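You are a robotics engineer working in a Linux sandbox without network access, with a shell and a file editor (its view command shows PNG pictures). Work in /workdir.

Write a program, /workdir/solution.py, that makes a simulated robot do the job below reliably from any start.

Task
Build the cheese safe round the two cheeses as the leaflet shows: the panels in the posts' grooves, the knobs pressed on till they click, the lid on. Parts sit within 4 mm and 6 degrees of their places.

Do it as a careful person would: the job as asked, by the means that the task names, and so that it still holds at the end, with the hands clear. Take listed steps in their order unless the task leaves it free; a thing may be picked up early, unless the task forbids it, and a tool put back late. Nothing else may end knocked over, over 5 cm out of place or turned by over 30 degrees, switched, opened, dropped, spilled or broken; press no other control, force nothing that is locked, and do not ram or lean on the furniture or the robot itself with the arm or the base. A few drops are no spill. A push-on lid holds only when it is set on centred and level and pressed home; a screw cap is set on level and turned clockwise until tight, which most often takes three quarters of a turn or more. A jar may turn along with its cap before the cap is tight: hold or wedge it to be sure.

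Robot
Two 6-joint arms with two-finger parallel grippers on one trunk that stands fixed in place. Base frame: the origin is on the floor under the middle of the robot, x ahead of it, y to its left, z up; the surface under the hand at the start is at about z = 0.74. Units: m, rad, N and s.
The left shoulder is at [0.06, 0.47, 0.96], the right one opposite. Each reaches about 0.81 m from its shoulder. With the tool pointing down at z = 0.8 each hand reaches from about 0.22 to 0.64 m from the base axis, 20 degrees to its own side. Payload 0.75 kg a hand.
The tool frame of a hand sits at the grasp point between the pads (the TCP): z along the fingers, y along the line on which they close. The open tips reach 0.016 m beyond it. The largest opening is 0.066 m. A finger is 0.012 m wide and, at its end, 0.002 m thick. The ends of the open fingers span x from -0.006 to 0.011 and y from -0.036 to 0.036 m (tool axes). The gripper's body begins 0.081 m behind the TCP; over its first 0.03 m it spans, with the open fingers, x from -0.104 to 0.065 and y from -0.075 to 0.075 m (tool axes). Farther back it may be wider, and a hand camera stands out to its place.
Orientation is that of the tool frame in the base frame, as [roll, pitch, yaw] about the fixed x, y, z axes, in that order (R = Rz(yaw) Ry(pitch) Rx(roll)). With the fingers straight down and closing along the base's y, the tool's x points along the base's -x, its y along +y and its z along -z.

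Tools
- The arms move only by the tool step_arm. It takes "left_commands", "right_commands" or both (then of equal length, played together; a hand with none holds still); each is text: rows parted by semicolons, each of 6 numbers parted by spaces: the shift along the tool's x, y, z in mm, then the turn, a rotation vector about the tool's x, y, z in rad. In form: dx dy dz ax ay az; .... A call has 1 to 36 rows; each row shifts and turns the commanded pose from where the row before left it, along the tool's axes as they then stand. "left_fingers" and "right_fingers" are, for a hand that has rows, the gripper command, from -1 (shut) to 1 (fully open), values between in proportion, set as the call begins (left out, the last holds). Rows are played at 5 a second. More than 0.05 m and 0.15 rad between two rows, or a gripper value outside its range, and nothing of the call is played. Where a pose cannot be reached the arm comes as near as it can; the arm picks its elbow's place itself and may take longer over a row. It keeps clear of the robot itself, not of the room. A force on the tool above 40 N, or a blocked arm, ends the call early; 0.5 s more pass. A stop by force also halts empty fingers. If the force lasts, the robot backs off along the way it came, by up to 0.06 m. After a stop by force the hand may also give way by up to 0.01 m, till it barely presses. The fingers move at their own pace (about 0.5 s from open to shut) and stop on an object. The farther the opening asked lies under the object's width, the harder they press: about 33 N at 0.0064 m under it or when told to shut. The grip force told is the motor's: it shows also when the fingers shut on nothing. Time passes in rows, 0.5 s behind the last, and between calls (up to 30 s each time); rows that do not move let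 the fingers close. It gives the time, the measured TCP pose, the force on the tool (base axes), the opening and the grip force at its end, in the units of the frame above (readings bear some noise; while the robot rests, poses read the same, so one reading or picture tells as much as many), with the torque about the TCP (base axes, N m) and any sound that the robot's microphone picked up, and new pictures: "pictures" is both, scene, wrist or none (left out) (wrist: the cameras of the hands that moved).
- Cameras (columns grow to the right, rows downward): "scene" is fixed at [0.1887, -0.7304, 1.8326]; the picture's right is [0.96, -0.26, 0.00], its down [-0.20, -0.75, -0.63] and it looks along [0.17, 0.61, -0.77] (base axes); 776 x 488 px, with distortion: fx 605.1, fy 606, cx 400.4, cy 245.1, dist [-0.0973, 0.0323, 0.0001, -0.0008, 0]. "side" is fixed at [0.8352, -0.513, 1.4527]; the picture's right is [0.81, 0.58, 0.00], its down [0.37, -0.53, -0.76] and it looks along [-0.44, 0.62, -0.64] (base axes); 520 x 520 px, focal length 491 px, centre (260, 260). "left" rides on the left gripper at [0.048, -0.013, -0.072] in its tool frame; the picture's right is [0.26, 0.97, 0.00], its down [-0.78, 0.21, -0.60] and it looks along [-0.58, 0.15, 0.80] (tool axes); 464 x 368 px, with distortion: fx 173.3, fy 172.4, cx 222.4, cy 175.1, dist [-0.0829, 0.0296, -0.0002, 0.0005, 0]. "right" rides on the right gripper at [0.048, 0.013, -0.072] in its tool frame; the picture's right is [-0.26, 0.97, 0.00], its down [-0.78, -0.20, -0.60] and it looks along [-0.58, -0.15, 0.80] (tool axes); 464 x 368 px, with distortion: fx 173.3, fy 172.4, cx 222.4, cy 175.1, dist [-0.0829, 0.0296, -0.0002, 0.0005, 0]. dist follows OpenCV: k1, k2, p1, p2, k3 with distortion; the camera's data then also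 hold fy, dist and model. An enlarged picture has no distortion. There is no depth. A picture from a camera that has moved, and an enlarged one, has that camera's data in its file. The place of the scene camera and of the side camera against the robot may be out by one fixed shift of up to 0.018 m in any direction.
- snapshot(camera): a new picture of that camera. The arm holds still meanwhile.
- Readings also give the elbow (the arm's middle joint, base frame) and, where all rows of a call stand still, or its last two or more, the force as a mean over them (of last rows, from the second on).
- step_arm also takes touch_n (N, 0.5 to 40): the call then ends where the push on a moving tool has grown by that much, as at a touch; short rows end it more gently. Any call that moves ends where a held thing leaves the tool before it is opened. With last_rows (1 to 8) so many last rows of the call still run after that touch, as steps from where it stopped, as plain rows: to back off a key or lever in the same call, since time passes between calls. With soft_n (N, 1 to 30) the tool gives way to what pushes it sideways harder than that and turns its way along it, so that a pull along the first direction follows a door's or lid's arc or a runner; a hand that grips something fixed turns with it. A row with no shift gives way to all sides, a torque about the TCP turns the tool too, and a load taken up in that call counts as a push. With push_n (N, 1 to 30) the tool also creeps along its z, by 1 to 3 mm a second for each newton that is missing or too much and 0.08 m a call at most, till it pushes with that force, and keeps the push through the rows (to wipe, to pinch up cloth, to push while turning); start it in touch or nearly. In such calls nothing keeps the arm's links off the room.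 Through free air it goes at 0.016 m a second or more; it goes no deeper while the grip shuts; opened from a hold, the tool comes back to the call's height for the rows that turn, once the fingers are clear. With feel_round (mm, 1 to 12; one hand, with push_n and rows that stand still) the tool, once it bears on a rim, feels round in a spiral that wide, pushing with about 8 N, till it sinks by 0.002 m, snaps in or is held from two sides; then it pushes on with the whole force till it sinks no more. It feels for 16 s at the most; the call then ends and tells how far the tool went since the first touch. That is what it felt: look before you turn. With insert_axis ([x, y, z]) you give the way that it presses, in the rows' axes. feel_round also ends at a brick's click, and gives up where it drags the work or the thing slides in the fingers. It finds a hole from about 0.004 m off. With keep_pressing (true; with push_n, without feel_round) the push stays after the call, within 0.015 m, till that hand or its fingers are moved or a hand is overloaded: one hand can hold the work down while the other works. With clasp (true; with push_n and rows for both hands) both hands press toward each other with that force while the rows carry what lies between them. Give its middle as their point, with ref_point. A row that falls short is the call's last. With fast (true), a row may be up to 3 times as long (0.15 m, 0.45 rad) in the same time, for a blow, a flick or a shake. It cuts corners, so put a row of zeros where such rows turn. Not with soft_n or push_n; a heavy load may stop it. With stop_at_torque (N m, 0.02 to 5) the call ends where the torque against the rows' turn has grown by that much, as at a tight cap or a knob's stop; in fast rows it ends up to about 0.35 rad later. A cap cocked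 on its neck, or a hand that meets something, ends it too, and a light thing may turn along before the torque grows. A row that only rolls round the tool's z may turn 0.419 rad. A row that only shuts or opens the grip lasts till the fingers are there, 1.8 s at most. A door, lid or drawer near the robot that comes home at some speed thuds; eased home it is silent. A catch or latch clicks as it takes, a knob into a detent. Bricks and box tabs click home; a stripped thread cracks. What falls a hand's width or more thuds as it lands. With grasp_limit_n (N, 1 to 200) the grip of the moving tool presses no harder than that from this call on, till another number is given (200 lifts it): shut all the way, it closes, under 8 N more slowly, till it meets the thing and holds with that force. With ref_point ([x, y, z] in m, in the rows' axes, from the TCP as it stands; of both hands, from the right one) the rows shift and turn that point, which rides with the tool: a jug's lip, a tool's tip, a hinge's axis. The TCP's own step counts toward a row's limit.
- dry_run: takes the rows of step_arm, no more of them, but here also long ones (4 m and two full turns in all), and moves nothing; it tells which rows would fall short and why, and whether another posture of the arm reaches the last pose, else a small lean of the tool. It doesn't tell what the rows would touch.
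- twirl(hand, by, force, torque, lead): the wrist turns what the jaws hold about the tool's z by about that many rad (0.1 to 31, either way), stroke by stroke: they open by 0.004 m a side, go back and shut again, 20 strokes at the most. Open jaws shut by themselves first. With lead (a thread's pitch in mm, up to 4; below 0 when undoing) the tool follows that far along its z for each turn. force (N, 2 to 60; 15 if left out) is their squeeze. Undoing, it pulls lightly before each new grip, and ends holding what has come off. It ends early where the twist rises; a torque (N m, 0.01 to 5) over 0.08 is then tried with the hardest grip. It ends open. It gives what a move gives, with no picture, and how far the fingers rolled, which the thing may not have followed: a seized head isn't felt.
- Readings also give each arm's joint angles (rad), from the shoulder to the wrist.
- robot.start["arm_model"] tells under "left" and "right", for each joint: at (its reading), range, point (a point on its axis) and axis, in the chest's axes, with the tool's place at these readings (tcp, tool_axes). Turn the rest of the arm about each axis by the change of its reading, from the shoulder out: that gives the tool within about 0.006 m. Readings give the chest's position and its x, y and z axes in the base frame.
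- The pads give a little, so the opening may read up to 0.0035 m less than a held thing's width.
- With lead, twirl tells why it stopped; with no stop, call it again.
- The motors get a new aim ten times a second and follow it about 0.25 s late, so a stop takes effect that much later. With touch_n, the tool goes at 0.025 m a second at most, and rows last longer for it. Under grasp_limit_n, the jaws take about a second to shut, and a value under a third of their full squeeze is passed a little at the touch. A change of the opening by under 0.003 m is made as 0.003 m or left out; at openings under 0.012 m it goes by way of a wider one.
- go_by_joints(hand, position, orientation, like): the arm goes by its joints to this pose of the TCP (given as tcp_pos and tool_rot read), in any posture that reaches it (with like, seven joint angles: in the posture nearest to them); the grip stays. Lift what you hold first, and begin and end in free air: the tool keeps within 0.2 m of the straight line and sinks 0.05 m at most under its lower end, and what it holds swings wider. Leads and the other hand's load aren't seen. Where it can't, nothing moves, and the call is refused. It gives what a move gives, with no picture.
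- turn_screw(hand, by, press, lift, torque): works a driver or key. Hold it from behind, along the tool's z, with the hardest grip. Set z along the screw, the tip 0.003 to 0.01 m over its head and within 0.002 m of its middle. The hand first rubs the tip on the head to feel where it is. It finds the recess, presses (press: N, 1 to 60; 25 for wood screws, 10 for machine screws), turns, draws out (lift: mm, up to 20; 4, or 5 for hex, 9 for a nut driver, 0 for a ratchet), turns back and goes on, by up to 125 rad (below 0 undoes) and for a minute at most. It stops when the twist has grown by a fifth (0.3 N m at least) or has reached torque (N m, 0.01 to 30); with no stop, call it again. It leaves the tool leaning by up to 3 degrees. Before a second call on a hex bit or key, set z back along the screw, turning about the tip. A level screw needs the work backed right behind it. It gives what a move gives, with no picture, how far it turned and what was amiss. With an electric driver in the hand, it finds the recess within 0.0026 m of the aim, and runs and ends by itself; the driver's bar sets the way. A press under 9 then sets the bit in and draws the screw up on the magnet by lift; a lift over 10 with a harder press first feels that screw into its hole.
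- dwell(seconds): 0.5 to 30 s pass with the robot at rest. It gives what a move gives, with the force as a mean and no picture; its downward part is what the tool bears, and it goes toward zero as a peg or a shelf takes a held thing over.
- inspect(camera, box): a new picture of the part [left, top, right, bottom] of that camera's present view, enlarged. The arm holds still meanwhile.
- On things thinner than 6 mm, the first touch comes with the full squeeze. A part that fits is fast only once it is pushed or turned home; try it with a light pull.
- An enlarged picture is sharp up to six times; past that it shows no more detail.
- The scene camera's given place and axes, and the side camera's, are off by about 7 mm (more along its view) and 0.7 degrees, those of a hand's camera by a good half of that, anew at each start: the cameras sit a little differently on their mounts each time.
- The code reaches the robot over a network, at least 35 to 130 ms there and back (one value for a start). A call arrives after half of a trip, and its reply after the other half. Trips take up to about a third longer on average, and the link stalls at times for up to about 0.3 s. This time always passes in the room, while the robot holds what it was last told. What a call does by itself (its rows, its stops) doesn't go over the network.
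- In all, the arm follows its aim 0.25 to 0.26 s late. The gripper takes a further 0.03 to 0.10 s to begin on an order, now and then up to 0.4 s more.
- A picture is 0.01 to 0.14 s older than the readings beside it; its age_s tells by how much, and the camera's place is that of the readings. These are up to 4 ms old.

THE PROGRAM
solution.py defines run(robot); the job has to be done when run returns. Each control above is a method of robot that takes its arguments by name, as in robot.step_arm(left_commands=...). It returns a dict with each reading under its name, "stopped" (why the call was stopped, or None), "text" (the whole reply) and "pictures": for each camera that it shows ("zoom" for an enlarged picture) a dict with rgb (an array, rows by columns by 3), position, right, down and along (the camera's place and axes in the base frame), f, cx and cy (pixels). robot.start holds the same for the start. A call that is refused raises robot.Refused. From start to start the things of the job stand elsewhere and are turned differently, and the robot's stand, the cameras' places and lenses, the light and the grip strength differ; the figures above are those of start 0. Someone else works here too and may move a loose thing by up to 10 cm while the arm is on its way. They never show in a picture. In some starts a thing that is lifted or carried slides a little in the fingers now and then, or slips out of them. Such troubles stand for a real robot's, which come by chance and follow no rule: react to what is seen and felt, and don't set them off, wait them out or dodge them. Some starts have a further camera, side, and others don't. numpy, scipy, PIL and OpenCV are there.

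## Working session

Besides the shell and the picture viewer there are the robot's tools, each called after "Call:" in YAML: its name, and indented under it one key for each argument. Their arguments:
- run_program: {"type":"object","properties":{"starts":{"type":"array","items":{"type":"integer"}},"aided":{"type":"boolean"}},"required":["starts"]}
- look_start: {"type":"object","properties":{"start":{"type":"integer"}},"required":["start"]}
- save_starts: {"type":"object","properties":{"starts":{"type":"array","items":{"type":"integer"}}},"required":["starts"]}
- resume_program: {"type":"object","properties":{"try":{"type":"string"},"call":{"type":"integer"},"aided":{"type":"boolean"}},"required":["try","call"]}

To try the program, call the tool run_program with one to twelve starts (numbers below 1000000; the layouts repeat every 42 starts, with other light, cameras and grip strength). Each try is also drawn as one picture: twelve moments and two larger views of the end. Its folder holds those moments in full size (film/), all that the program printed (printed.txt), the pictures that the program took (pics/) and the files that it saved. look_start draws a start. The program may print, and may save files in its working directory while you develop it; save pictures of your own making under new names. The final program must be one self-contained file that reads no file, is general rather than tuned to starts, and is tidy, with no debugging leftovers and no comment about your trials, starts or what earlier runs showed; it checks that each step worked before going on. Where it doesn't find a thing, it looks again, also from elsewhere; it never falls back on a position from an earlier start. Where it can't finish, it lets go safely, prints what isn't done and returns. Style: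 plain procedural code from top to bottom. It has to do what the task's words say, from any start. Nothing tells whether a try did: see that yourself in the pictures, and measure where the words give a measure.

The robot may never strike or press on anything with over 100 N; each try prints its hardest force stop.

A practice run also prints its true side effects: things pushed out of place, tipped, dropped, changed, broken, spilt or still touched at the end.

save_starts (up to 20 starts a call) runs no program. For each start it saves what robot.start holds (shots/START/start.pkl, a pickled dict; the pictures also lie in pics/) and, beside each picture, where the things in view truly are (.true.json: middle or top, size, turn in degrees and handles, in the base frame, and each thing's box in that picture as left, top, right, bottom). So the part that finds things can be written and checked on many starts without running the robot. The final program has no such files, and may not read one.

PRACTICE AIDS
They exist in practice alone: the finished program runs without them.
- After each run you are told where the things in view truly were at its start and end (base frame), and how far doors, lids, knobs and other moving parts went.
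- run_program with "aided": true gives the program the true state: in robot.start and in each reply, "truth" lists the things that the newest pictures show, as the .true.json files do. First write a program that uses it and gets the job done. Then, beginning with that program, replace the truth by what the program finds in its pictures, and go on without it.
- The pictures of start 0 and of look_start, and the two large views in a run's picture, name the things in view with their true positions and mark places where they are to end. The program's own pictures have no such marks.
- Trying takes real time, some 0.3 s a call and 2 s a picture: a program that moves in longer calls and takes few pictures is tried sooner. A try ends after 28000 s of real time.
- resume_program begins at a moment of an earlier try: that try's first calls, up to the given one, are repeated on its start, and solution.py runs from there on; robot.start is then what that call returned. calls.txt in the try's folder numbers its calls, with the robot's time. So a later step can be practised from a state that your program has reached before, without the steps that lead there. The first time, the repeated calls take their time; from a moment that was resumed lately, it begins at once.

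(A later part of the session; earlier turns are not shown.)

```bash
cd /workdir && cat dev/src/70_plan.py
```

```text
# ---------------------------------------------------------------- planning grasps
# Per kind, in mm: where the pads take it, how many like ways round it can be taken, its width there, the opening
# to come with, how far above its seat it starts to enter it, how high it is brought, and the points that enter.

PAD = shift(x=2.5 * MM, z=6 * MM)
BACK, LIFT = 0.05, 0.034
TILTS = [(a, 0) for a in (0, 15, -15, 30, -30, 42, -42, 52)] + [(a, 0.2) for a in (8, 22, 36, 47, 60)]
HANDLING = dict(
    base=dict(at=(0, 88.2, 23), ways=4, width=23, opening=40, entry=0, rise=3),
    saucer=dict(at=(0, 33.2, 19.5), ways=18, width=3.6, opening=15, entry=4, rise=34, ends=circle(30, 0, n=4)),
    cheese=dict(at=(0, 0, 31), ways=18, width=47.5, opening=66, entry=0, rise=38, ends=circle(22, 0, n=4)),
    post=dict(at=(0, 0, 100), ways=4, width=25.5, opening=40, entry=17, rise=34, ends=square(10, -17)),
    panel=dict(at=(0, 0, 106), ways=2, width=6, opening=22, entry=116, rise=152, ends=square(78, 0, half_y=3)),
    frame=dict(at=(0, 85, 12.5), ways=4, width=29.5, opening=46, entry=23, rise=40, ends=square(85, 0)),
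    knob=dict(at=(0, 0, 16.5), ways=18, width=21, opening=38, entry=11, rise=30, ends=circle(8, 0, n=4)),
    lid=dict(at=(0, 0, 29), ways=16, width=24, opening=42, entry=8, rise=42, ends=square(68, 0)))
TOPPLED = dict(panel=dict(width=18, opening=34), saucer=dict(width=59.5, opening=66))
SYMMETRY = dict(base=1, saucer=18, cheese=18, post=1, panel=2, frame=4, knob=18, lid=4)


def toppled(thing):
    """Whether a panel lies flat or a saucer upside down; they are then taken in another way."""
    return thing['askew'] and dict(panel=abs(thing['pose'][2, 1]), saucer=-thing['pose'][2, 2]).get(thing['kind'], 0) > 0.8


def size_of(thing, key):
    return {**HANDLING[thing['kind']], **(TOPPLED[thing['kind']] if toppled(thing) else {})}[key] * MM


def cheapest(options):
    """The option whose plan (its first item) costs least."""
    return min(options, key=lambda option: option[0][0])


def turns(n):
    return [pose(rz(2 * np.pi * k / n)) for k in range(n)]


@functools.cache
def grasps_of(kind):
    """Tool poses in a thing's own frame for taking it, each with its cost: the plain and upright ones are cheapest."""
    how, grasps = HANDLING[kind], []
    at = pose(rx(-0.29 if kind == 'saucer' else 0), np.array(how['at']) * MM)
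    ways = [(turn, 0) for turn in turns(how['ways'])]
    if how['ways'] > 4:
        ways += [(turn @ pose(rz(np.pi / how['ways'])), 0.3) for turn, _ in ways]
    if kind in ('panel', 'base'):
        ways += [(turn @ shift(x=x), 0.3) for turn, _ in ways for x in (-0.025, 0.025)]
    for (degrees, odd), (turn, extra) in itertools.product(TILTS, ways):
        tilt = np.radians(degrees)
        grasps += [(turn @ at @ downward((0, 0, 0), yaw, tilt) @ inv(PAD), 1.6 * tilt ** 2 + 0.15 * (tilt < 0) + odd + extra)
                   for yaw in ((0, np.pi) if how['at'][1] else (0,))]
    if kind in ('knob', 'cheese', 'post'):
        grasps += [(shift(z=1.5 * MM) @ grasp @ shift(z=-6 * MM), cost + 0.8) for grasp, cost in grasps if grasp[2, 2] > -0.8]
    return clear_of_thing(kind, grasps)


def clear_of_thing(kind, grasps):
    """Those of the grasps in which the open hand does not touch the thing, the cheapest first."""
    points, own = hand_points(HANDLING[kind]['opening'] * MM), solids([(SHAPE[kind], np.eye(4))])
    return sorted((pair for pair in grasps if clearance(apply(pair[0], points), own) > 1.5 * MM), key=lambda pair: pair[1])


def strain(q):
    """How unwelcome a posture is: stretched out, near a joint's end or with the forearm rolled far."""
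    over = np.array([0.8 - q[2], 0.55 - q[4], abs(q[3]) - 1.0, abs(q[5]) - 2.3, q[2] - 2.35, q[1] - 0.9])
    return float(np.maximum(over, 0) @ (2.5, 2, 0.4, 0.7, 1, 1) + 0.03 * abs(q[5]))


def stance_of(hand, thing, rise, among=None, slack=0.0):
    """A function that tells what it costs to take or leave the thing with the tool at a pose (infinite: no way).

    The tool also has to get BACK from there with open fingers, and rise with the thing.  It has to keep clear of
    the (shape, pose) pairs among: all other things if left out, nothing at all if empty.  With slack the joints may
    go that far beyond their working range, and the hand may come closer to things.
    """
    points = hand_points(size_of(thing, 'opening'))
    margin = np.interp(-points[:, 2], (-0.012, 0.01, 0.06), (0.001, 0.003, 0.005)) * (0.25 if slack else 1)
    among = shapes_of(all_but(group_of(thing))) if among is None else among
    scene, known = solids(among + list(ROOM.values())), {}

    def cost(T):
        if T[2, 2] > 0.3 or (points @ T[2, :3]).min() + T[2, 3] < TABLE:
            return np.inf
        key = tuple(np.round(T[:3].ravel(), 4))
        if key not in known:
            poses = [T, T @ shift(z=-BACK), shift(z=rise) @ T]
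            postures = [joints_for(hand, P, slack) for P in poses]
            room = 0 if any(q is None for q in postures) else 4
            for P in poses if among else []:
                if room >= 1:
                    room = min(room, (distances(apply(P, points), scene) / margin).min())
            if among and room >= 1:
                room = min(room, clearance(apply(links(hand, postures[0])[1], FOREARM['points']), scene) / 0.006)
            known[key] = np.inf if room < 1 else max(map(strain, postures)) + np.interp(room, (1, 1.7, 4), (1.4, 0.7, 0))
        return known[key]
    return cost


def like_poses(thing, seats):
    return [seat @ turn for seat in seats for turn in turns(SYMMETRY[thing['kind']])]


def best_grasp(thing, taking, start, leaving=None, seats=(), grasps=None):
    """The cost of the cheapest grasp to take the thing at the pose start and leave it in one of the seats, and that grasp."""
    goals, best = like_poses(thing, seats), (np.inf, None)
    for grasp, cost in grasps or grasps_of(thing['kind']):
        cost += 0.6 * sum(np.abs(grasp - failed).max() < 0.4 for failed in thing['failed'])
        if cost < best[0]:
            cost += taking(start @ grasp)
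        if cost < best[0] and goals:
            cost += min(leaving(goal @ grasp) for goal in goals)
        if cost < best[0]:
            best = cost, grasp
    return best


def plan_carry(hand, thing, seats=(), rise=None, among=None):
    leaving = stance_of(hand, thing, rise or size_of(thing, 'rise'), among)
    return best_grasp(thing, stance_of(hand, thing, LIFT, among), resting_pose(thing), leaving, seats)


def outside_ground(places):
    """How far places lie outside the ground that the things stood on at first."""
    return (places[..., :2] @ LINK['ground'][:, :2].T + LINK['ground'][:, 2]).max(-1)


def table_spots(inset, step, among, gap):
    """Places at least inset within that ground and gap from the shapes among, and their distances from these."""
    spots = np.array([(x, y, TABLE) for x in np.arange(0.26, 0.74, step) for y in np.arange(-0.4, 0.8, step)])
    spots = spots[outside_ground(spots) < -inset]
    room = distances(spots + (0, 0, 6 * MM), solids(among), gap + 0.06)
    return spots[room > gap], room[room > gap]


def plan_set_down(hand, thing, seats=(), among=None, keep_off=(), later=None):
    """A free spot to which a hand takes the thing, so that the left hand can take it on from there to a seat.

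    By then the shapes later stand round it.  Gives the cost, the first hand's grasp and the spot.
    """
    among = shapes_of(all_but([thing])) if among is None else among
    first = stance_of(hand, thing, LIFT, among)
    second, last = (stance_of('left', thing, rise, later or among) for rise in (LIFT, size_of(thing, 'rise')))
    half = np.abs(SHAPE[thing['kind']]['corners'][:, :2]).max()
    spots, room = table_spots(0.6 * half - 0.018, 0.012, among + list(keep_off), half + 0.01)
    stretch = sum(np.maximum(0, np.abs(norm((spots - SHOULDER[h])[:, :2]) - 0.38) - 0.1) ** 2 for h in {hand, 'left'})
    edge = np.maximum(0, outside_ground(spots) + half + 0.01)
    liking = 10 * stretch + 8 * np.maximum(0, half + 0.05 - room) + 15 * edge + 0.2 * norm(spots - thing['pose'][:3, 3])
    best, tried = (np.inf, None, None), []
    for k in np.argsort(liking) if best_grasp(thing, first, resting_pose(thing))[1] is not None else []:
        if len(tried) >= (300 if best[0] > 3.5 else 15):
            break
        if stretch[k] < 0.085 and all(norm(spots[k] - other) > 0.016 for other in tried):
            tried.append(spots[k])
            T = pose(rz(0), spots[k])
            cost, grasp = best_grasp(thing, first, resting_pose(thing), first, [T])
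            cost += 15 * edge[k] + 8 * max(0, half + 0.03 - room[k])
            if cost < best[0]:
                cost += best_grasp(thing, second, T, last, seats)[0]
            if cost < best[0]:
                best = cost, grasp, T
    return best


def plan_handover(giver, thing, seats, firsts, meetings):
    """How one hand, with one of the first grasps, passes a thing to the other, which sets it into a seat.

    Gives the cost, both grasps and that of the thing's poses for the meeting which suits best.
    """
    taker, opening = OTHER[giver], size_of(thing, 'opening')
    leaving = stance_of(taker, dict(thing, askew=False), size_of(thing, 'rise'), shapes_of(all_but([thing])))
    firsts = [pair for pair in firsts if pair[1] < np.inf]
    seconds = [(g, cost + min([leaving(goal @ g) for goal in like_poses(thing, seats)], default=np.inf))
               for g, cost in grasps_of(thing['kind']) if firsts]
    scene, skin = solids(shapes_of(all_but([thing])) + list(ROOM.values())), SHAPE[thing['kind']]['points']
    points, giving = hand_points(HANDLING[thing['kind']]['opening'] * MM), max(opening, ARM[giver]['width'] * (holder_of(thing) == giver))
    best, stances = (np.inf, None, None, None), {hand: stance_of(hand, thing, 0.0, []) for hand in HANDS}
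    for (first, a), (second, b) in sorted(itertools.product(firsts, seconds), key=lambda pair: pair[0][1] + pair[1][1]):
        if a + b >= best[0]:
            break
        other = solids(finger_shapes(first, giving) + [(PALM, first)])
        gap = min(clearance(apply(second @ shift(z=-back), points), other) for back in (0, BACK / 2, BACK))
        wrists_apart = TURN[giver] * meetings[:, 1] @ (second - first) @ (0, 0, -HAND_LENGTH, 1) > 0.12
        pointing_down = np.maximum(meetings[:, 2] @ first[:, 2], meetings[:, 2] @ second[:, 2]) < 0.3
        for T in meetings[wrists_apart & pointing_down & (gap > 0.012)]:
            cost = a + b + 40 * (0.03 - gap) + stances[giver](T @ first)
            if cost < best[0]:
                cost += stances[taker](T @ second)
            if cost < best[0] and clearance(apply(T, np.r_[skin, apply(first, points), apply(second, points)]), scene) > 0.025:
                best = cost, first, second, T
    return best


def plan_panel_feed(panel, seats):
    """The handover of a panel that the right hand takes out of the rack by an upper corner."""
    taking = stance_of('right', panel, LIFT)
    firsts = [(turn @ shift(x=-0.062, z=0.104) @ downward((0, 0, 0), yaw, tilt * np.cos(yaw)) @ inv(PAD), 0.2 * tilt)
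              for turn in turns(2) for yaw in (0, np.pi) for tilt in np.radians([35, 45, 55, 65, 75])]
    meetings = [pose(rz(yaw) @ ry(pitch), (x, y, 0.95)) @ turn for x in (0.27, 0.36) for y in (-0.07, 0, 0.07, 0.14)
                for yaw in np.radians([70, 90, 110]) for pitch in (-0.3, 0, 0.3) for turn in turns(2)]
    return plan_handover('right', panel, seats, [(g, cost + taking(panel['pose'] @ g)) for g, cost in firsts], np.array(meetings))


# ---------------------------------------------------------------- the safe's seats, and where to build it

SEATS = dict(
    saucer=[shift(a * MM, a * MM, 10 * MM) for a in (31, -31)],
    cheese=[shift(a * MM, a * MM, 15 * MM) for a in (31, -31)],
    post=[turn @ shift(-85 * MM, -85 * MM, 28 * MM) for turn in turns(4)],
    panel=[turn @ shift(0, 85 * MM, 28 * MM) for turn in turns(4)],
    frame=[shift(z=144 * MM)],
    knob=[turn @ shift(85 * MM, 85 * MM, 156 * MM) for turn in turns(4)],
    lid=[shift(z=148 * MM)])
PASSING_PLACE = make_shape(drums([(52, 0), (52, 20)]), gap=50)
WHOLE_SAFE = make_shape([block((-100, -100, 0), (100, 100, 178))], gap=50)


def loose(kind):
    return [t for t in THINGS if t['kind'] == kind and not t['seated']]


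def free_seats(kind):
    base = THINGS[0]
    taken = [t['pose'][:3, 3] for t in THINGS if t['kind'] == kind and t['seated']]
    seats = [T for T in (base['pose'] @ seat for seat in SEATS[kind]) if all(norm(T[:3, 3] - p) > 0.02 for p in taken)]
    if kind == 'cheese':
        saucers = [t['pose'][:3, 3] for t in THINGS if t['kind'] == 'saucer']
        seats = [shift(*min((p - T[:3, 3] for p in saucers), key=norm)[:2] / 2) @ T for T in seats]
    return seats


def slots_of(thing):
    """The poses in which a post or panel stands in its slot of the rack."""
    if not thing['home']:
        return []
    rack, slot = thing['home']
    return [rack['pose'] @ slot @ turn for turn in turns(4 if thing['kind'] == 'post' else 1)]


def swept(poses, margin=0.0):
    """The space that the base or the frame takes up on its way through the poses."""
    outline = block((-0.1 - margin, -0.1 - margin, 0), (0.1 + margin, 0.1 + margin, 0.028))
    poses = [pose(rz(yaw_of(T)), (*T[:2, 3], TABLE)) for T in poses]
    return [(make_shape([np.r_[apply(A, outline), apply(B, outline)] / MM], gap=1000), np.eye(4))
            for A, B in zip(poses, poses[1:] or poses)]


def gap_between(things, items):
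    scene = solids(items)
    return min([clearance(apply(T, shape['points']), scene) for shape, T in shapes_of(things)] + [0.03])


def reach_cost(site):
    """What it costs the left arm to reach the seats of posts and panels with the base at the site."""
    posts, total = [(SHAPE['post'], site @ seat) for seat in SEATS['post']], 0
    for thing, among in ((new_thing('post'), []), (new_thing('panel'), posts)):
        stance = stance_of('left', thing, size_of(thing, 'rise'), among)
        total += sum(min(6, best_grasp(thing, stance, site @ seat)[0]) for seat in SEATS[thing['kind']])
    return total


def outline_of(things):
    """Points round the things, seen from above."""
    rings = [flat[ConvexHull(flat).vertices] for flat in (corners_of([thing])[:, :2] for thing in things)]
    return np.concatenate([np.linspace(a, b, int(norm(a - b) / 0.006) + 2) for ring in rings for a, b in zip(ring, np.roll(ring, 1, 0))])


def side_gaps(points, A, B):
    """How near the base's sides come to each point while it slides from one pose to another."""
    share = np.linspace(0, 1, int(norm(A[:2, 3] - B[:2, 3]) / 0.012) + 2)[:, None]
    yaw = yaw_of(A) + share * yaw_of(inv(A) @ B)
    x, y = np.moveaxis(points - (A[:2, 3] + share * (B[:2, 3] - A[:2, 3]))[:, None], 2, 0)
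    return np.maximum(np.abs(x * np.cos(yaw) + y * np.sin(yaw)), np.abs(y * np.cos(yaw) - x * np.sin(yaw))).min(0) - 0.1


def brushes(points, way, gap=0.009, start=None):
    """Whether the base, sliding through these poses, comes within gap of a point, and closer than it stands at the start."""
    start = way[0] if start is None else start
    least = np.minimum(gap, side_gaps(points, start, start) - 0.002)
    return any((side_gaps(points, A, B) < least).any() for A, B in zip(way, way[1:]))


def taking_cost(thing, among=None, hands=HANDS):
    return min(plan_carry(hand, thing, among=among)[0] for hand in hands)


def plan_site(base, frame, keep_off, gap, odd_turns=()):
    """How the base slides, gap clear of what stays, to where the left arm reaches it best.

    Where no site is within reach at one go, the base goes as far left as it can, to make room for the frame.
    Gives the cost, the poses that the base passes and the frame's spot meanwhile.
    """
    small = [t for t in THINGS if t['on'] is None and t['kind'] in ROUND]
    movable = [t for t in small if plan_carry('left', t)[0] < 3]
    shut_in = [t for t in small if taking_cost(t) > 3]
    staying = [t for t in all_but(movable + [base, frame]) if t['on'] is None]
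    rack, start, border = next(t for t in THINGS if t['kind'] == 'post_rack'), base['pose'], outline_of(staying)
    square = (yaw_of(inv(start) @ rack['pose']) + np.pi / 4) % (np.pi / 2) - np.pi / 4
    rotations = [rz(yaw_of(start) + turn) for turn in (0, square, *odd_turns)]
    distance = lambda T: norm(T[:2, 3] - SHOULDER['left'][:2])
    chores = lambda blocks: sum(1.0 if t['kind'] == 'saucer' else 0.4 for t in movable if blocks(t))

    def places(inset, step, least):
        options = [pose(R, spot) for spot in table_spots(inset, step, shapes_of(staying) + keep_off, 0.1)[0] for R in rotations]
        return [T for T in options if side_gaps(border, T, T).min() > least]

    def site_cost(T):
        cost = reach_cost(T) if distance(T) < 0.58 else 6
        return cost + 2 * norm(T[:2, 3] - start[:2, 3]) if cost < 6 else 14 - 20 * min(T[1, 3] - LINK['middle'], 0.24) + 3 * distance(T)

    spots = [(15 * max(0, outside_ground(T[:2, 3]) + 0.05) + distance(T) + chores(lambda t: gap_between([t], [(SHAPE['frame'], T)]) < 0.012), T)
             for T in places(-0.03, 0.02, gap + 0.009) if distance(T) < 0.66]
    spots = sorted(spots + [(0, frame['pose'])], key=lambda entry: entry[0])
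    sites = [(site_cost(T), T) for T in places(0.03, 0.015, gap + 0.007) if T[1, 3] > LINK['middle'] + 0.14 and distance(T) < 0.64]
    stops = [T for T in places(0.03, 0.007, gap) if not brushes(border, [start, T], gap)]
    best = np.inf, [], frame['pose']
    for cost, site in sorted(sites, key=lambda entry: entry[0]):
        if cost > best[0]:
            break
        length = lambda T: norm(T[:2, 3] - start[:2, 3]) + norm(T[:2, 3] - site[:2, 3])
        ways = [[start, site]] + [[start, stop, site] for stop in sorted(stops, key=length)[:600]]
        way = next((way for way in ways if not brushes(border, way[-2:], gap, start)), None)
        if way:
            cost += 0.3 * len(way) + chores(lambda t: brushes(outline_of([t]), way))
            for thing in shut_in:
                among = shapes_of(all_but([thing, frame] + group_of(base))) + [(SHAPE['base'], site)]
                cost += min(8, max(0, taking_cost(thing, among) - 1.5))
            taken = swept(way)
            for effort, spot in spots:
                if cost + effort < best[0] and gap_between([new_thing('frame', spot)], taken) > gap + 0.016:
                    best = cost + effort, way, spot
    return best


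def plan_slide(base, site):
    """The grasp on the base's wall with which the left hand draws it to the site."""
    stance, ahead = stance_of('left', base, 0.003), unit(site[:2, 3] - base['pose'][:2, 3])
    best = np.inf, None
    for grasp, cost in grasps_of('base'):
        leading = unit((base['pose'] @ grasp)[:2, 3] - base['pose'][:2, 3]) @ ahead
        cost += 1.5 * (1 - leading ** 2) + 0.3 * (1 - leading)
        if cost < best[0]:
            cost += max(stance(between(base['pose'], site, share) @ grasp) for share in np.linspace(0, 1, 6))
        if cost < best[0]:
            best = cost, grasp
    if best[1] is None:
        raise Trouble('the base cannot be slid')
    return best[1]


def plan_rack_slide(rack, site):
    """How a rack is drawn to the site by a part that stands in it.  Gives the cost, the hand, that part and the grasp."""
    motion, best = site @ inv(resting_pose(rack)), (np.inf, None, None, None)
    for hand, part in itertools.product(HANDS, group_of(rack)[1:]):
        taking, leaving = stance_of(hand, part, 0.0), stance_of(hand, part, 0.0, [])
        cost, grasp = best_grasp(part, lambda T: taking(T) + leaving(motion @ T), part['pose'])
        if cost < best[0]:
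            best = cost, hand, part, grasp
    return best


def plan_rack_shift(thing):
    """Where to draw a rack that keeps the hands from a thing.

    Gives the cost, the rack, its site, the room that it needs and the small things that have to leave that room.
    """
    best, before = (np.inf, None, None, None, None), taking_cost(thing)
    movable = [t for t in all_but([thing]) if t['on'] is None and t['kind'] in ROUND and taking_cost(t) < 4]
    for rack in [t for t in THINGS if 'rack' in t['kind'] and norm(t['pose'][:3, 3] - thing['pose'][:3, 3]) < 0.25]:
        group = group_of(rack)
        for turn, length in itertools.product(turns(8), (0.02, 0.035, 0.05, 0.065)):
            halfway, moved = ([dict(t, pose=shift(*turn[:3, 0] * length * s) @ t['pose']) for t in group] for s in (0.5, 1))
            site, room = resting_pose(moved[0]), shapes_of(halfway + moved)
            blocking = [t for t in movable if gap_between([t], room) < 8 * MM]
            others = shapes_of(all_but(group + blocking + [thing]))
            if outside_ground(site[:2, 3]) < -0.02 and gap_between(moved, others + shapes_of([thing])) > 6 * MM:
                cost = taking_cost(thing, others + shapes_of(moved)) + 10 * length + 0.5 * len(blocking)
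                if cost < min(best[0], before - 1) and plan_rack_slide(rack, site)[0] < 4:
                    best = cost, rack, site, room, blocking
    return best
```

```bash
cd /workdir && cat dev/src/80_skills.py
```

```text
# ---------------------------------------------------------------- taking and setting

LEANS = [(0, y * MM, 0, -y / 100, 0, 0) for y in (5, -5)] + [(x * MM, 0, 0, 0, x / 100, 0) for x in (5, -5)]


def holds(hand, thing):
    return abs(ARM[hand]['width'] - size_of(thing, 'width')) < (2.9 * MM if size_of(thing, 'width') < 0.01 else 5 * MM)


def wiggle(hand):
    """Moves the tool's aim round in small level circles, keeping its push.  Tells whether it got through."""
    aim = ARM[hand]['aim']
    angles = np.arange(1, 17) * np.pi / 4
    ring = [joints_for(hand, shift(r * np.cos(a), r * np.sin(a)) @ tool_at(hand, aim), 0.1)
            for r, a in zip(np.minimum(angles, 4) * MM, angles)]
    return send(hand, [q for q in ring if q is not None] + [aim] * 2)


def lower(hand, T, step=7 * MM, give=3.5 * MM):
    """Moves the tool straight to T in short steps.  Gives how far short of T it was held up, or 0.

    A held thing that sticks is wiggled.
    """
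    start = tool_at(hand)
    length = norm(T[:3, 3] - start[:3, 3])
    way, n = unit(T[:3, 3] - start[:3, 3]), int(length / step) + 1
    short = lambda: (T[:3, 3] - tool_at(hand)[:3, 3]) @ way
    for left in np.linspace(length, 0, n + 1)[1:]:
        through = glide(hand, shift(*-left * way) @ T, 0.4 * length / n + 1e-4, learn=False)
        if through and short() > left + give and left > 0 and ARM[hand]['held']:
            through = wiggle(hand)
        if not through or short() > left + give:
            return max(short(), 1e-4)
    return 0.0


def approach(hand, thing, grasp):
    """Brings the open fingers round a thing, looking at it on the way."""
    held = holder_of(thing)
    anchor(hand, ARM[hand]['aim'])
    travel(hand, thing['pose'] @ grasp @ shift(z=-BACK), size_of(thing, 'opening'))
    for back in (0.022, 0.0):
        rest(hand)
        if back and not held:
            watch_table(hand)
        before = thing['pose']
        pictures = close_ups([hand], [thing])
        if not held and not thing['askew']:
            group = group_of(root_thing(thing))
            locate(group, hand, pictures + (close_ups([hand], group) if len(group) > 1 and back else []))
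        if held or thing['on'] or thing['askew']:
            fit = fit_freely(thing, pictures, hand, thing['pose'] @ grasp, [3 * MM] * 3 + [0.04] * 3, LEANS)
            if not plausible(fit):
                thing['lost'] = not held
                raise Trouble('the %s is not seen clearly' % thing['kind'])
            set_pose(thing, fit['pose'])
        if norm((before @ grasp - thing['pose'] @ grasp)[:3, 3]) > 0.01:
            raise Moved('the %s has moved' % thing['kind'])
        T = thing['pose'] @ grasp
        if back:
            glide(hand, T @ shift(z=-back))
            settle(hand, T @ shift(z=-back), within=1.2 * MM)
        elif lower(hand, T, 0.012, 5.5 * MM):
            glide(hand, T @ shift(z=-BACK))
            thing['failed'].append(grasp)
            raise Trouble('the fingers met something at the %s' % thing['kind'])
    settle(hand, T, within=1.0 * MM, tries=3)


def close_on(hand, thing):
    rest(hand, 2, fingers=0.0)
    rest(hand, 2)
    if not holds(hand, thing):
        thing['failed'].append(inv(thing['pose']) @ tool_at(hand))
        let_go(hand, size_of(thing, 'opening'))
        raise Trouble('the grip on the %s failed' % thing['kind'])


def take_hold(hand, thing):
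    ARM[hand].update(held=thing, grip=inv(tool_at(hand)) @ thing['pose'])
    thing.update(on=None, seated=False, askew=False)


def let_go(hand, opening):
    """Opens the fingers and draws them back."""
    ARM[hand].update(held=None, grip=None)
    rest(hand, 2, fingers=max(opening, ARM[hand]['width'] + 11 * MM))
    withdraw(hand, -BACK * tool_at(hand)[:3, 2])


def check_hold(hand):
    """Lets the arm come to rest and makes sure that the hand still holds its thing."""
    thing = ARM[hand]['held']
    rest(hand)
    if ARM[hand]['width'] < 1.2 * MM:
        ARM[hand].update(held=None, grip=None)
        thing.update(lost=True, askew=True, pose=shift(z=TABLE - corners_of([thing])[:, 2].min()) @ thing['pose'])
        raise Trouble('the %s has slipped out of the hand' % thing['kind'])


def draw_clear(hand):
    """Makes sure that the hand holds its thing, and lifts it till it is clear of all others."""
    thing = ARM[hand]['held']
    check_hold(hand)
    for _ in range(8):
        if gap_between([thing], shapes_of(all_but([thing]))) < 4 * MM:
            withdraw(hand, (0, 0, 0.02), 0.005)
            check_hold(hand)


def pick(hand, thing, grasp):
    park(OTHER[hand])
    approach(hand, thing, grasp)
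    close_on(hand, thing)
    take_hold(hand, thing)
    withdraw(hand, (0, 0, LIFT), 0.005)
    draw_clear(hand)
    measure_grip(hand, close_ups([hand] + fixed_cameras(), [thing]))


def best_goal(hand, places, rise):
    """Of the held thing's poses in these places, the cost of the one that suits the grip best, and that pose."""
    thing, goals = ARM[hand]['held'], [(np.inf, None)]
    for slack, extra in ((0.0, 0), (0.05, 2)):
        stance = stance_of(hand, thing, rise, slack=slack)
        goals += [(extra + stance(T @ inv(ARM[hand]['grip'])), T) for T in like_poses(thing, places)]
    return min(goals, key=lambda goal: goal[0])


def set_into(hand, holder, seats, rise, entry):
    """Sets the held thing into the one of the holder's seats that suits the grip best, and lets go.  Gives the seat.

    The thing is brought rise above it and starts to enter it entry above it.
    """
    thing = ARM[hand]['held']
    goal = best_goal(hand, seats, rise)[1]
    if goal is None:
        raise Trouble('the %s cannot be set in with this grip' % thing['kind'])
    seat = inv(holder['pose']) @ goal
    tool = lambda height: shift(z=height) @ holder['pose'] @ seat @ inv(ARM[hand]['grip'])
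    ends = lambda: apply(ARM[hand]['grip'], size_of(thing, 'ends'))

    def look():
        check_hold(hand)
        there = [thing, new_thing(thing['kind'], holder['pose'] @ seat)] if rise < 0.1 else [thing]
        pictures = close_ups([hand] + fixed_cameras(), there, 0.015)
        measure_grip(hand, pictures)
        locate(group_of(holder), hand, pictures + close_ups([hand], group_of(holder)))

    travel(hand, tool(rise))
    look()
    for _ in range(3):
        glide(hand, tool(entry + 4 * MM), 0.005)
        settle(hand, tool(entry + 4 * MM), ends(), 1.2 * MM)
        look()
        settle(hand, tool(entry + 4 * MM), ends())
        if lower(hand, tool(0)) < (5 if thing['kind'] == 'knob' else 3) * MM:
            check_hold(hand)
            thing.update(pose=holder['pose'] @ seat, on=holder)
            let_go(hand, size_of(thing, 'opening'))
            return seat
    glide(hand, tool(rise), 0.005)
    raise Trouble('the %s does not go into its place' % thing['kind'])


def sits_right(thing, T):
    miss = untwist(inv(T) @ thing['pose'] @ pose(rz(yaw_of(inv(thing['pose']) @ T) * (thing['kind'] in ROUND))))
    return norm(miss[:2]) < 2.8 * MM and abs(miss[2]) < 3.2 * MM and norm(miss[3:]) < 0.09


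def seat_under(thing):
    """The free seat, in the frame of the base, that a loose part sits in already, if any."""
    seats = [] if thing['seated'] or thing['kind'] not in SEATS else like_poses(thing, free_seats(thing['kind']))
    return next((inv(THINGS[0]['pose']) @ T for T in seats if sits_right(thing, T)), None)


def check_seat(hand, thing, seat):
    """Measures a part that has been let go and notes it as seated if it sits right."""
    base = THINGS[0]
    thing['seated'] = False
    rest(hand)
    pictures = close_ups([hand] + fixed_cameras(), [thing], 0.015)
    locate(group_of(base), hand, pictures + close_ups([hand], group_of(base)))
    along = 0.3 * MM if thing['kind'] == 'panel' else 3 * MM
    fit = fit_freely(thing, pictures, hand, thing['pose'], [along, 3 * MM, 3 * MM] + [0.05] * 3)
    thing.update(pose=fit['pose'], lost=not plausible(fit))
    if thing['lost'] or not sits_right(thing, base['pose'] @ seat):
        raise Trouble('the %s does not sit right' % thing['kind'])
    aside = (fit['pose'] - base['pose'] @ seat)[:2, 3] * (thing['kind'] in ('saucer', 'cheese'))
    thing.update(pose=shift(*aside) @ base['pose'] @ seat, on=base, seated=True, askew=False)


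def clicked():
    return 'snap' in LINK['heard'] or 'click' in LINK['heard']


def plan_press(hand, knob):
    """The cost of the most upright tool pose with the shut fingertips on a knob, that pose, and their point of touch.

    A tool that has to lean does so sideways, so that the fingertips' long edge stays level.
    """
    top, stance = apply(knob['pose'], np.array([0, 0, 23 * MM])), stance_of(hand, knob, LIFT, slack=0.05)
    heading, options = np.arctan2(*(top - SHOULDER[hand])[1::-1]), []
    for tilt, side in [(0, 0)] + list(itertools.product(np.radians((0, 4, 8, 12, 17, 23, 30, 38, 46)), (1, -1))):
        R = downward((0, 0, 0), heading, tilt)[:3, :3] @ rz(side * np.pi / 2)
        tip = np.array([2.5, -2 * np.clip(R[2, 1] / 0.1, -1, 1), 16]) * MM
        T = pose(R, top - R @ tip)
        options.append((stance(T) + 3 * tilt, T, tip))
    return min(options, key=lambda option: option[0])


def press_home(hand, knob, T, tip):
    """Presses a knob straight down with the shut fingertips, harder step by step, till it clicks."""
    travel(hand, shift(z=0.015) @ T, 0.0)
    glide(hand, shift(z=5 * MM) @ T, 0.004)
    settle(hand, shift(z=5 * MM) @ T, tip[None])
    glide(hand, T, 0.003, learn=False)
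    points, axes, tool = joint_axes(hand, ARM[hand]['q'])
    q, levers = ARM[hand]['q'], np.cross(axes, apply(tool, tip) - points)
    forth, back = friction_lag(hand, q, 1), friction_lag(hand, q, -1)
    start, aside = q + (forth + back) / 2 - (forth - back) / 2 * np.clip(levers[:, 2] / 0.02, -1, 1), np.zeros(2)
    springs = inv(levers[:, :2].T @ (levers[:, :2] / STIFFNESS[:, None]))
    for force in range(3, 60, 3):
        aim = start + levers @ np.r_[aside, -force] / STIFFNESS
        if not send(hand, [aim] * 2) or clicked() or LINK['reply'][hand + '_contact_force'][2] > 36:
            break
        aside += 0.6 * springs @ np.clip((apply(T, tip) - apply(tool_at(hand), tip))[:2], -2 * MM, 2 * MM)
    withdraw(hand, (0, 0, 0.035))
    rest(hand, 2, fingers=size_of(knob, 'opening'))


def table_goal(hand, T):
    """Like best_goal for a place on the table; it lies a little higher where the fingers reach below the thing."""
    for height in (0, 3 * MM, 7 * MM):
        cost, goal = best_goal(hand, [shift(z=height) @ T], LIFT)
        if goal is not None:
            break
    return cost, goal


def lay_down(hand, T):
    """Lowers the held thing, in the attitude and at the place of T, till it or the hand meets the table, and lets go."""
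    thing = ARM[hand]['held']

    def tool(height):
        P = T @ inv(ARM[hand]['grip'])
        lowest = apply(P, hand_points(size_of(thing, 'opening'), thing, ARM[hand]['grip']))[:, 2].min()
        return shift(z=TABLE + height - lowest) @ P

    travel(hand, tool(LIFT))
    check_hold(hand)
    measure_grip(hand, close_ups([hand] + fixed_cameras(), [thing]))
    watch_table(hand)
    glide(hand, tool(8 * MM), 0.006)
    if thing['kind'] == 'post':
        settle(hand, tool(8 * MM), apply(ARM[hand]['grip'], SHAPE['post']['corners']))
    if lower(hand, tool(-1 * MM), 5 * MM) > 8 * MM:
        withdraw(hand, (0, 0, LIFT))
        raise Trouble('the %s met something on its way down' % thing['kind'])
    check_hold(hand)
    T = shift(*(middle_of(thing) - middle_of(dict(thing, pose=T)))[:2]) @ T
    thing.update(pose=shift(z=TABLE - corners_of([dict(thing, pose=T)])[:, 2].min()) @ T, askew=lean_of(T) > 0.06 or bool(thing['home']))
    let_go(hand, size_of(thing, 'opening'))
    rest(hand)
    if not thing['askew']:
        locate([thing], hand, close_ups([hand], [thing]))


def set_down(hand, T):
    """Stands the held thing on the table at T, turned as suits the grip."""
    T = table_goal(hand, T)[1]
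    if T is None:
        raise Trouble('the %s cannot be set down with this grip' % ARM[hand]['held']['kind'])
    lay_down(hand, T)


def hand_over(giver, thing, second, meeting):
    taker = OTHER[giver]
    travel(giver, meeting @ inv(ARM[giver]['grip']))
    check_hold(giver)
    measure_grip(giver, close_ups([giver] + fixed_cameras(), [thing]))
    approach(taker, thing, second)
    close_on(taker, thing)
    take_hold(taker, thing)
    let_go(giver, size_of(thing, 'opening'))
    park(giver)
    check_hold(taker)
    measure_grip(taker, close_ups([taker] + fixed_cameras(), [thing]))


def slide(hand, thing, grasp, site):
    """Draws the base or a rack over the table to the site, holding it or a thing that stands in it."""
    root = root_thing(thing)
    park(OTHER[hand])
    approach(hand, thing, grasp)
    close_on(hand, thing)
    grip, group = inv(tool_at(hand)) @ resting_pose(root), group_of(root)
    glide(hand, site @ inv(grip), 0.005, learn=False)
    T = tool_at(hand) @ grip
    move_things(group, pose(rz(yaw_of(T)), (*T[:2, 3], TABLE)) @ inv(root['pose']))
    glide(hand, tool_at(hand) @ shift(z=-0.5 * MM), learn=False)
    let_go(hand, size_of(thing, 'opening'))
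    rest(hand)
    locate(group, hand, close_ups([hand] + fixed_cameras(), group))
```

```bash
cd /workdir && cat dev/src/85_recover.py dev/src/75_measure.py
```

```text
# ---------------------------------------------------------------- finding what has fallen

def middle_of(thing):
    corners = SHAPE[thing['kind']]['corners']
    return apply(thing['pose'], (corners.min(0) + corners.max(0)) / 2)


def evidence(picture, tint, known):
    """Per pixel: 1 where the colour shows though no known thing has it, about 0 where one has or an arm stands, else -1."""
    view, size = inv(picture['pose']), picture['rgb'].shape[:2]
    alike = np.zeros(size, np.uint8)
    hulls = [(apply(view @ t['pose'], hull), TINT[t['kind']]) for t in known for hull in SHAPE[t['kind']]['hulls']]
    for corners, colour in sorted(hulls, key=lambda hull: (hull[0] @ view[:3, 2]).max()):
        outline = pixels(picture['lens'], corners)
        if np.abs(outline).max() < 5000:
            same = colour == tint or {colour, tint} == {WOOD, YELLOW}
            cv2.fillConvexPoly(alike, cv2.convexHull(np.round(outline).astype(np.int32)), int(same))
    margin = int(4 * MM * picture['lens']['f'][0] / (picture['pose'][2, 3] - TABLE)) + 1
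    alike = cv2.dilate(alike, np.ones((2 * margin + 1,) * 2, np.uint8))
    arms = np.kron(~free_of_robot(picture), np.ones((8, 8), bool))[:size[0], :size[1]]
    return np.maximum(colours(picture)[..., tint] * np.where(alike, 1.15, 2) - 1, np.where(arms, -0.15, -1))


def fresh_edges(picture, tint, known):
    """Per direction (8 of them) and pixel: how near an edge of the colour runs that no known thing accounts for."""
    across, down = (cv2.Sobel(blurred(picture, 0), -1, *order) for order in ((1, 0), (0, 1)))
    doubled = ((across + 1j * down) ** 2).sum(2)
    reach = 2 * MM * picture['lens']['f'][0] / (picture['pose'][2, 3] - TABLE) + 0.5
    disc = cv2.getStructuringElement(cv2.MORPH_ELLIPSE, (2 * int(reach + 0.5) + 1,) * 2)
    strength = np.interp(np.abs(doubled) ** 0.5, (1.5, 3.5), (0, 1)) * cv2.dilate(colours(picture)[..., tint], np.ones((5, 5), np.uint8))
    strength *= np.kron(free_of_robot(picture), np.ones((8, 8)))[:doubled.shape[0], :doubled.shape[1]]
    _, uv, normal, _ = edge_samples(shapes_of(known), picture, [], 20000)
    layers = []
    for turn in np.exp(-2j * np.pi * np.arange(8) / 8):
        u, v = uv[((normal @ (1, 1j)) ** 2 * turn).real > 0.6].round().astype(int).T
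        old = np.zeros(doubled.shape, np.uint8)
        old[v, u] = 1
        layer = strength * np.interp(np.abs(np.angle(doubled * turn)), (0.4, 0.7), (1, 0)) * (cv2.dilate(old, disc, iterations=2) == 0)
        layers.append(cv2.GaussianBlur(cv2.dilate(layer.astype(np.float32), disc), (0, 0), reach))
    return np.array(layers)


def lattice(low, high, count):
    """About so many points, or fewer if 4 mm apart, that fill a box evenly, and their spacing."""
    step = max(4 * MM, (np.prod(np.subtract(high, low)) / count) ** (1 / 3))
    return np.stack(np.meshgrid(*[np.arange(a, b, step) for a, b in zip(low, high)], indexing='ij'), -1), step


def support_for(thing, views, low, high):
    """A function that tells how well the views bear out that points between two corners of space belong to the thing.

    It may also be told which way the thing's edges run there.
    """
    known, (cells, step) = all_but([thing]), lattice(low, high, 4e4)
    scene, flat, size, tint = solids(shapes_of(known)), cells.reshape(-1, 3), cells.shape[:3], TINT[thing['kind']]
    taken = (distances(flat, scene) < -2 * MM).reshape(size)
    maps = [(view, evidence(view, tint, known), fresh_edges(view, tint, known) * (thing['kind'] not in ROUND),
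             np.concatenate([hidden(part, view['pose'][:3, 3], scene) for part in np.array_split(flat, 20)]).reshape(size))
            for view in views]

    def support(points, ways=None):
        cell = tuple(np.clip(np.round((points - low) / step), 0, np.subtract(size, 1)).astype(int).T)
        total = 0
        for view, colour, edges, shade in maps:
            uv = pixels(view['lens'], apply(inv(view['pose']), points))
            within = inside(view['lens'], uv, 0)
            u, v = np.round(uv * within[:, None]).astype(int).T
            if ways is None:
                edge = edges[:, v, u].max(0)
            else:
                along = pixels(view['lens'], apply(inv(view['pose']), points + MM * ways)) - uv
                edge = edges[np.round(np.arctan2(along[:, 0], -along[:, 1]) * 8 / np.pi).astype(int) % 8, v, u]
            total += within * np.where(shade[cell], np.clip(colour[v, u], -0.15, 0.15), colour[v, u] + 1.5 * edge)
        return np.where(taken[cell] | (points[:, 2] < TABLE - 4 * MM), -1, total / len(views))
    return support


def likely_poses(thing, views, low, high, count):
    """Poses, in any attitude, in which a thing between two corners of space fits its colour and edges best in all views."""
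    shape, random, support = SHAPE[thing['kind']], np.random.default_rng(len(views)), support_for(thing, views, low, high)
    grid = lattice(low, high, 2e5)[0].reshape(-1, 3)
    grid = grid[np.argsort(-support(grid))[:3000]]
    weight = np.exp(6 * support(grid))
    edges = shape['edges'][shape['tint'] == TINT[thing['kind']]]
    length = norm(edges[:, 1] - edges[:, 0])
    edges, middle = edges[random.choice(len(edges), 70, p=length / length.sum())], middle_of(new_thing(thing['kind'], np.eye(4)))
    skin = edges[:, 0] + random.random((70, 1)) * (edges[:, 1] - edges[:, 0]) - MM * unit(edges[:, 2] + edges[:, 3]) - middle
    R, ways = Rotation.random(1500, random).as_matrix(), unit(edges[:, 1] - edges[:, 0])
    p = grid[random.choice(len(grid), len(R), p=weight / weight.sum())] - np.einsum('nij,nj->ni', R, random.choice(skin, len(R)))
    score, radius = np.full(len(R), -np.inf), norm(skin).max()
    for spread in radius * np.geomspace(0.45, 0.015, 140):
        trial_R = Rotation.from_rotvec(random.normal(0, spread / radius, p.shape)).as_matrix() @ R
        trial_p = p + random.normal(0, spread / 2, p.shape)
        turned = [(part @ trial_R.transpose(0, 2, 1) + offset).reshape(-1, 3) for part, offset in ((skin, trial_p[:, None]), (ways, 0))]
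        value = support(*turned).reshape(len(p), -1).mean(1)
        better = value > score
        R[better], p[better], score[better] = trial_R[better], trial_p[better], value[better]
        keep = np.argsort(-score)[:max(120, int(0.98 * len(p)))]
        R, p, score = R[keep], p[keep], score[keep]
    found = []
    for T in (pose(turn, place) @ shift(*-middle) for turn, place in zip(R, p)):
        if len(found) < count and all(displacement(new_thing(thing['kind'], T), other) > 0.25 * radius for other in found):
            found.append(T)
    return found


def nearer_hand(point):
    return min(HANDS, key=lambda hand: norm((point - SHOULDER[hand])[:2]) + (ARM[hand]['held'] is not None))


def look_at(hand, point, height, turn=0.0):
    """Brings a hand's camera above a point, to the shoulder's side of it but for the turn.  Tells whether it could."""
    park(OTHER[hand])
    toward = unit((SHOULDER[hand] - point) * (1, 1, 0))
    for rise, back in itertools.product((0, 0.05, 0.1, 0.16), (0, 0.06, 0.14)):
        eye = point + rz(turn) @ toward * 0.45 * height + back * toward + (0, 0, height + rise)
        q = joints_for(hand, gaze(eye, point, hand, 0.0))
        if q is not None and room_at(hand, q, hand_points(OPENING), obstacles(hand)) > 0.025:
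            travel(hand, tool_at(hand, q), None if ARM[hand]['held'] else OPENING)
            rest(hand)
            return True
    return False


def views_round(point, height, points=None):
    """Pictures of a place from the fixed cameras and from three sides with the nearer hand, enlarged round any points."""
    hand, views = nearer_hand(point), []
    for turn in (0, 1.4, -1.4):
        if look_at(hand, point, height, turn):
            views += [take_picture(name, points) for name in [hand] + fixed_cameras() * (turn == 0)]
    return hand, [view for view in views if view]


def make_out(thing, point):
    """Looks closely at a place and fits the thing there, however it lies.  Tells whether it is there."""
    size = np.ptp(SHAPE[thing['kind']]['corners'], axis=0).max()
    low, high = np.maximum(point - 0.7 * size - 0.015, (0, -1, TABLE)), point + 0.7 * size + 0.015
    hand, views = views_round(point, 0.13 + 0.6 * size, block(low, high))
    middle = shift(*middle_of(new_thing(thing['kind'], np.eye(4))))
    starts = likely_poses(thing, views, low, high, 10)
    starts += [T @ middle @ pose(ry(np.pi)) @ inv(middle) for T in starts]
    starts = [T for T in starts if T[2, 2] > dict(frame=0, panel=0, cheese=-0.6).get(thing['kind'], -2)]
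    starts += [T for T in free_seats(thing['kind']) + slots_of(thing) + [thing['pose']] if norm(T[:3, 3] - point) < size]
    fits, others = [], shapes_of(all_but([thing]))

    def best_of(starts, slack, widths):
        for T in starts:
            fit = fit_edges([(SHAPE[thing['kind']], T)], views, T @ middle, [slack] * 3 + [1.6 * slack / size] * 3, others, widths, hand)
            fit['pose'] = fit['motion'] @ T
            if convincing(fit) and gap_between([new_thing(thing['kind'], fit['pose'])], others + [ROOM['table']]) > -6 * MM:
                fits.append(fit)
        most = max([fit['count'] for fit in fits], default=0)
        return max(fits, key=lambda fit: merit_of(fit) * min(1, 1.5 * fit['count'] / most))['pose'] if fits else None

    T = best_of(starts, 5 * MM, (5, 4) + FINE[:5])
    if T is not None and thing['kind'] == 'post':
        T = best_of([T @ turn for turn in turns(4)[1:]], 3 * MM, FINE[:5])
        T = best_of([T @ flip @ shift(z=z) for flip in (np.eye(4), middle @ pose(rz(np.pi / 2) @ rx(np.pi)) @ inv(middle))
                     for z in np.arange(-42, 43, 7) * MM], 3 * MM, FINE[:5])
    if T is not None:
        thing['pose'] = T
    return T is not None


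def find_again(thing):
    """Searches for a thing that has fallen or is not where it was: first nearby, then on the whole table."""
    group, before, last = group_of(thing), thing['pose'], middle_of(thing)
    for jitter in (None, 0.0, 0.05, -0.04):
        views = views_round(last, 0.3)[1] if jitter is None else look_round(jitter)
        area = around(last, 0.2) if jitter is None else WHOLE_TABLE
        if thing['kind'] not in SEATS:
            thing['lost'] = not find_group(group, views, area, all_but(group))
        else:
            places = []
            for T in likely_poses(thing, views, (*area[:2], TABLE), (*area[2:], TABLE + 0.2), 12):
                place = middle_of(new_thing(thing['kind'], T))
                places += [place] * all(norm(place - other) > 0.04 for other in places)
            thing['lost'] = not any(make_out(thing, place) for place in places[:2] + [last] * (jitter is None))
        if not thing['lost']:
            break
    else:
        raise Trouble('the %s is not found' % thing['kind'])
    if any(displacement(thing, T) < 8 * MM for T in slots_of(thing)):
        thing['on'] = thing['home'][0]
    elif displacement(thing, before) > 8 * MM:
        thing['on'] = None
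    thing['askew'] = not thing['on'] and (lean_of(thing['pose']) > 0.06 or abs(thing['pose'][2, 3] - TABLE) > 6 * MM)
    if thing['kind'] == 'post':
        turn_to_grooves(thing, close_ups(list(CAMERA), [thing]))
# ---------------------------------------------------------------- measuring at close range

FINE = (3, 2, 1.3, 0.8, 0.5, 0.4, 0.3)


class Moved(Trouble):
    """A thing is not where it was; it has been found again."""


def fixed_cameras():
    return [name for name in CAMERA if name not in HANDS]


def close_ups(names, things, margin=8 * MM):
    corners = corners_of(things)
    points = np.concatenate([corners + step for step in margin * BOX_SIDES])
    return [picture for picture in (take_picture(name, points[::max(1, len(points) // 300)]) for name in names) if picture]


def set_pose(thing, T):
    """Notes a measured pose; for a held thing that also tells how it lies in the hand."""
    thing['pose'] = T
    for hand in HANDS:
        if ARM[hand]['held'] is thing:
            ARM[hand]['grip'] = inv(tool_at(hand)) @ T


def watch_table(hand):
    """Makes sure that the table still looks as it did when the hand's way was planned."""
    moved = take_stock([hand] + fixed_cameras())
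    if moved:
        raise Moved('the %s has moved' % moved[0]['kind'])


def held_body(hand):
    """The held thing as a body that can slide and swing between the pads."""
    thing = ARM[hand]['held']
    swing = 0.05 if thing['kind'] in ROUND + ('lid', 'frame') else 0.02
    return shapes_of([thing]), tool_at(hand) @ PAD, [4 * MM, 1.5 * MM, 4 * MM, swing, 0.1, swing]


def locate(things, hand, pictures):
    """Measures a group of things anew, together with what the hand holds.  Searches for the group if it has moved."""
    held, best = [ARM[hand]['held']] if ARM[hand]['held'] else [], None
    move_things(things, resting_pose(things[0]) @ inv(things[0]['pose']))
    for part, slack, widths in ((things, 3 * MM, FINE), (things[:1], 3 * MM, FINE), (things, 7 * MM, (7, 4.5) + FINE)):
        bodies = [standing_body(part, slack)] + [held_body(hand) for _ in held]
        fits = fit_bodies(bodies, pictures, shapes_of(all_but(part + held)), widths, hand)
        if best is None or outdoes(fits[0], best[0]):
            best = fits
        if best[0]['match'] > 0.6 and convincing(best[0]):
            break
    else:
        if has_moved(things, [take_picture(name) for name in [hand] + fixed_cameras()]):
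            raise Moved('the %s has moved' % things[0]['kind'])
    if not convincing(best[0]):
        things[0]['lost'] = True
        raise Trouble('the %s is not where it was' % things[0]['kind'])
    move_things(things, best[0]['motion'])
    for thing, fit in zip(held, best[1:]):
        set_pose(thing, fit['motion'] @ thing['pose'])


def fit_freely(thing, pictures, hand, frame, spread, starts=()):
    """The fit of one thing from its noted pose or, if that is clearly better, from one of the other starts."""
    others, fits = shapes_of(all_but([thing])), []
    for start in [np.eye(4)] + [frame @ twist(x) @ inv(frame) for x in starts]:
        fit = fit_edges([(SHAPE[thing['kind']], start @ thing['pose'])], pictures, frame, spread, others, FINE, hand)
        fits.append(dict(fit, pose=fit['motion'] @ start @ thing['pose']))
        if fit['match'] + fit['share'] > 1.42 and convincing(fit):
            break
    best = max([fit for fit in fits if outdoes(fit, fits[0])] or fits[:1], key=merit_of)
    if thing['kind'] in ROUND:
        best['pose'] = best['pose'] @ pose(rz(yaw_of(inv(best['pose']) @ thing['pose'])))
    return best


def measure_grip(hand, pictures):
    """Measures how the held thing lies between the pads, where it can slide and swing."""
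    thing = ARM[hand]['held']
    starts = [(x * MM, 0, z * MM, 0, turn, 0) for x, z in ((0, 0), (0, 6), (5, 3), (-5, 3), (0, 12))
              for turn in (0, 0.08, -0.08, 0.2, -0.2, 0.4, -0.4)][1:]
    fit = fit_freely(thing, pictures, hand, *held_body(hand)[1:], starts)
    if not plausible(fit):
        raise Trouble('the %s is not seen in the hand' % thing['kind'])
    moved = norm(corners_of([thing]) - apply(fit['pose'], SHAPE[thing['kind']]['corners'])).max()
    set_pose(thing, fit['pose'])
    return moved


def turn_to_grooves(post, pictures):
    """Turns a post's model by quarters till its grooves lie where the pictures show them.  Gives the lead of that turn."""
    scores = []
    for turn in turns(4):
        T, score = post['pose'] @ turn, 0
        for picture in pictures:
            X, uv, normal, tint = edge_samples([(SHAPE['post'], T)], picture, shapes_of(all_but([post])), 3000)
            local = np.abs(apply(inv(T), X))
            groove = (local[:, :2].min(1) < 6 * MM) & (local[:, :2].max(1) > 5 * MM) & (local[:, 2] > 0.07)
            if groove.sum() > 5:
                sigma = max(0.8, 0.4 * MM * picture['lens']['f'][0] / norm(T[:3, 3] + 0.11 * T[:3, 2] - picture['pose'][:3, 3]))
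                found, weight = edge_candidates(picture, uv[groove], normal[groove], tint[groove], sigma)
                score += ((weight * np.exp(-0.5 * (found / sigma) ** 2)).max(1) - 0.25).sum()
        scores.append(score)
    set_pose(post, post['pose'] @ turns(4)[int(np.argmax(scores))])
    return np.diff(np.sort(scores))[-1]
```

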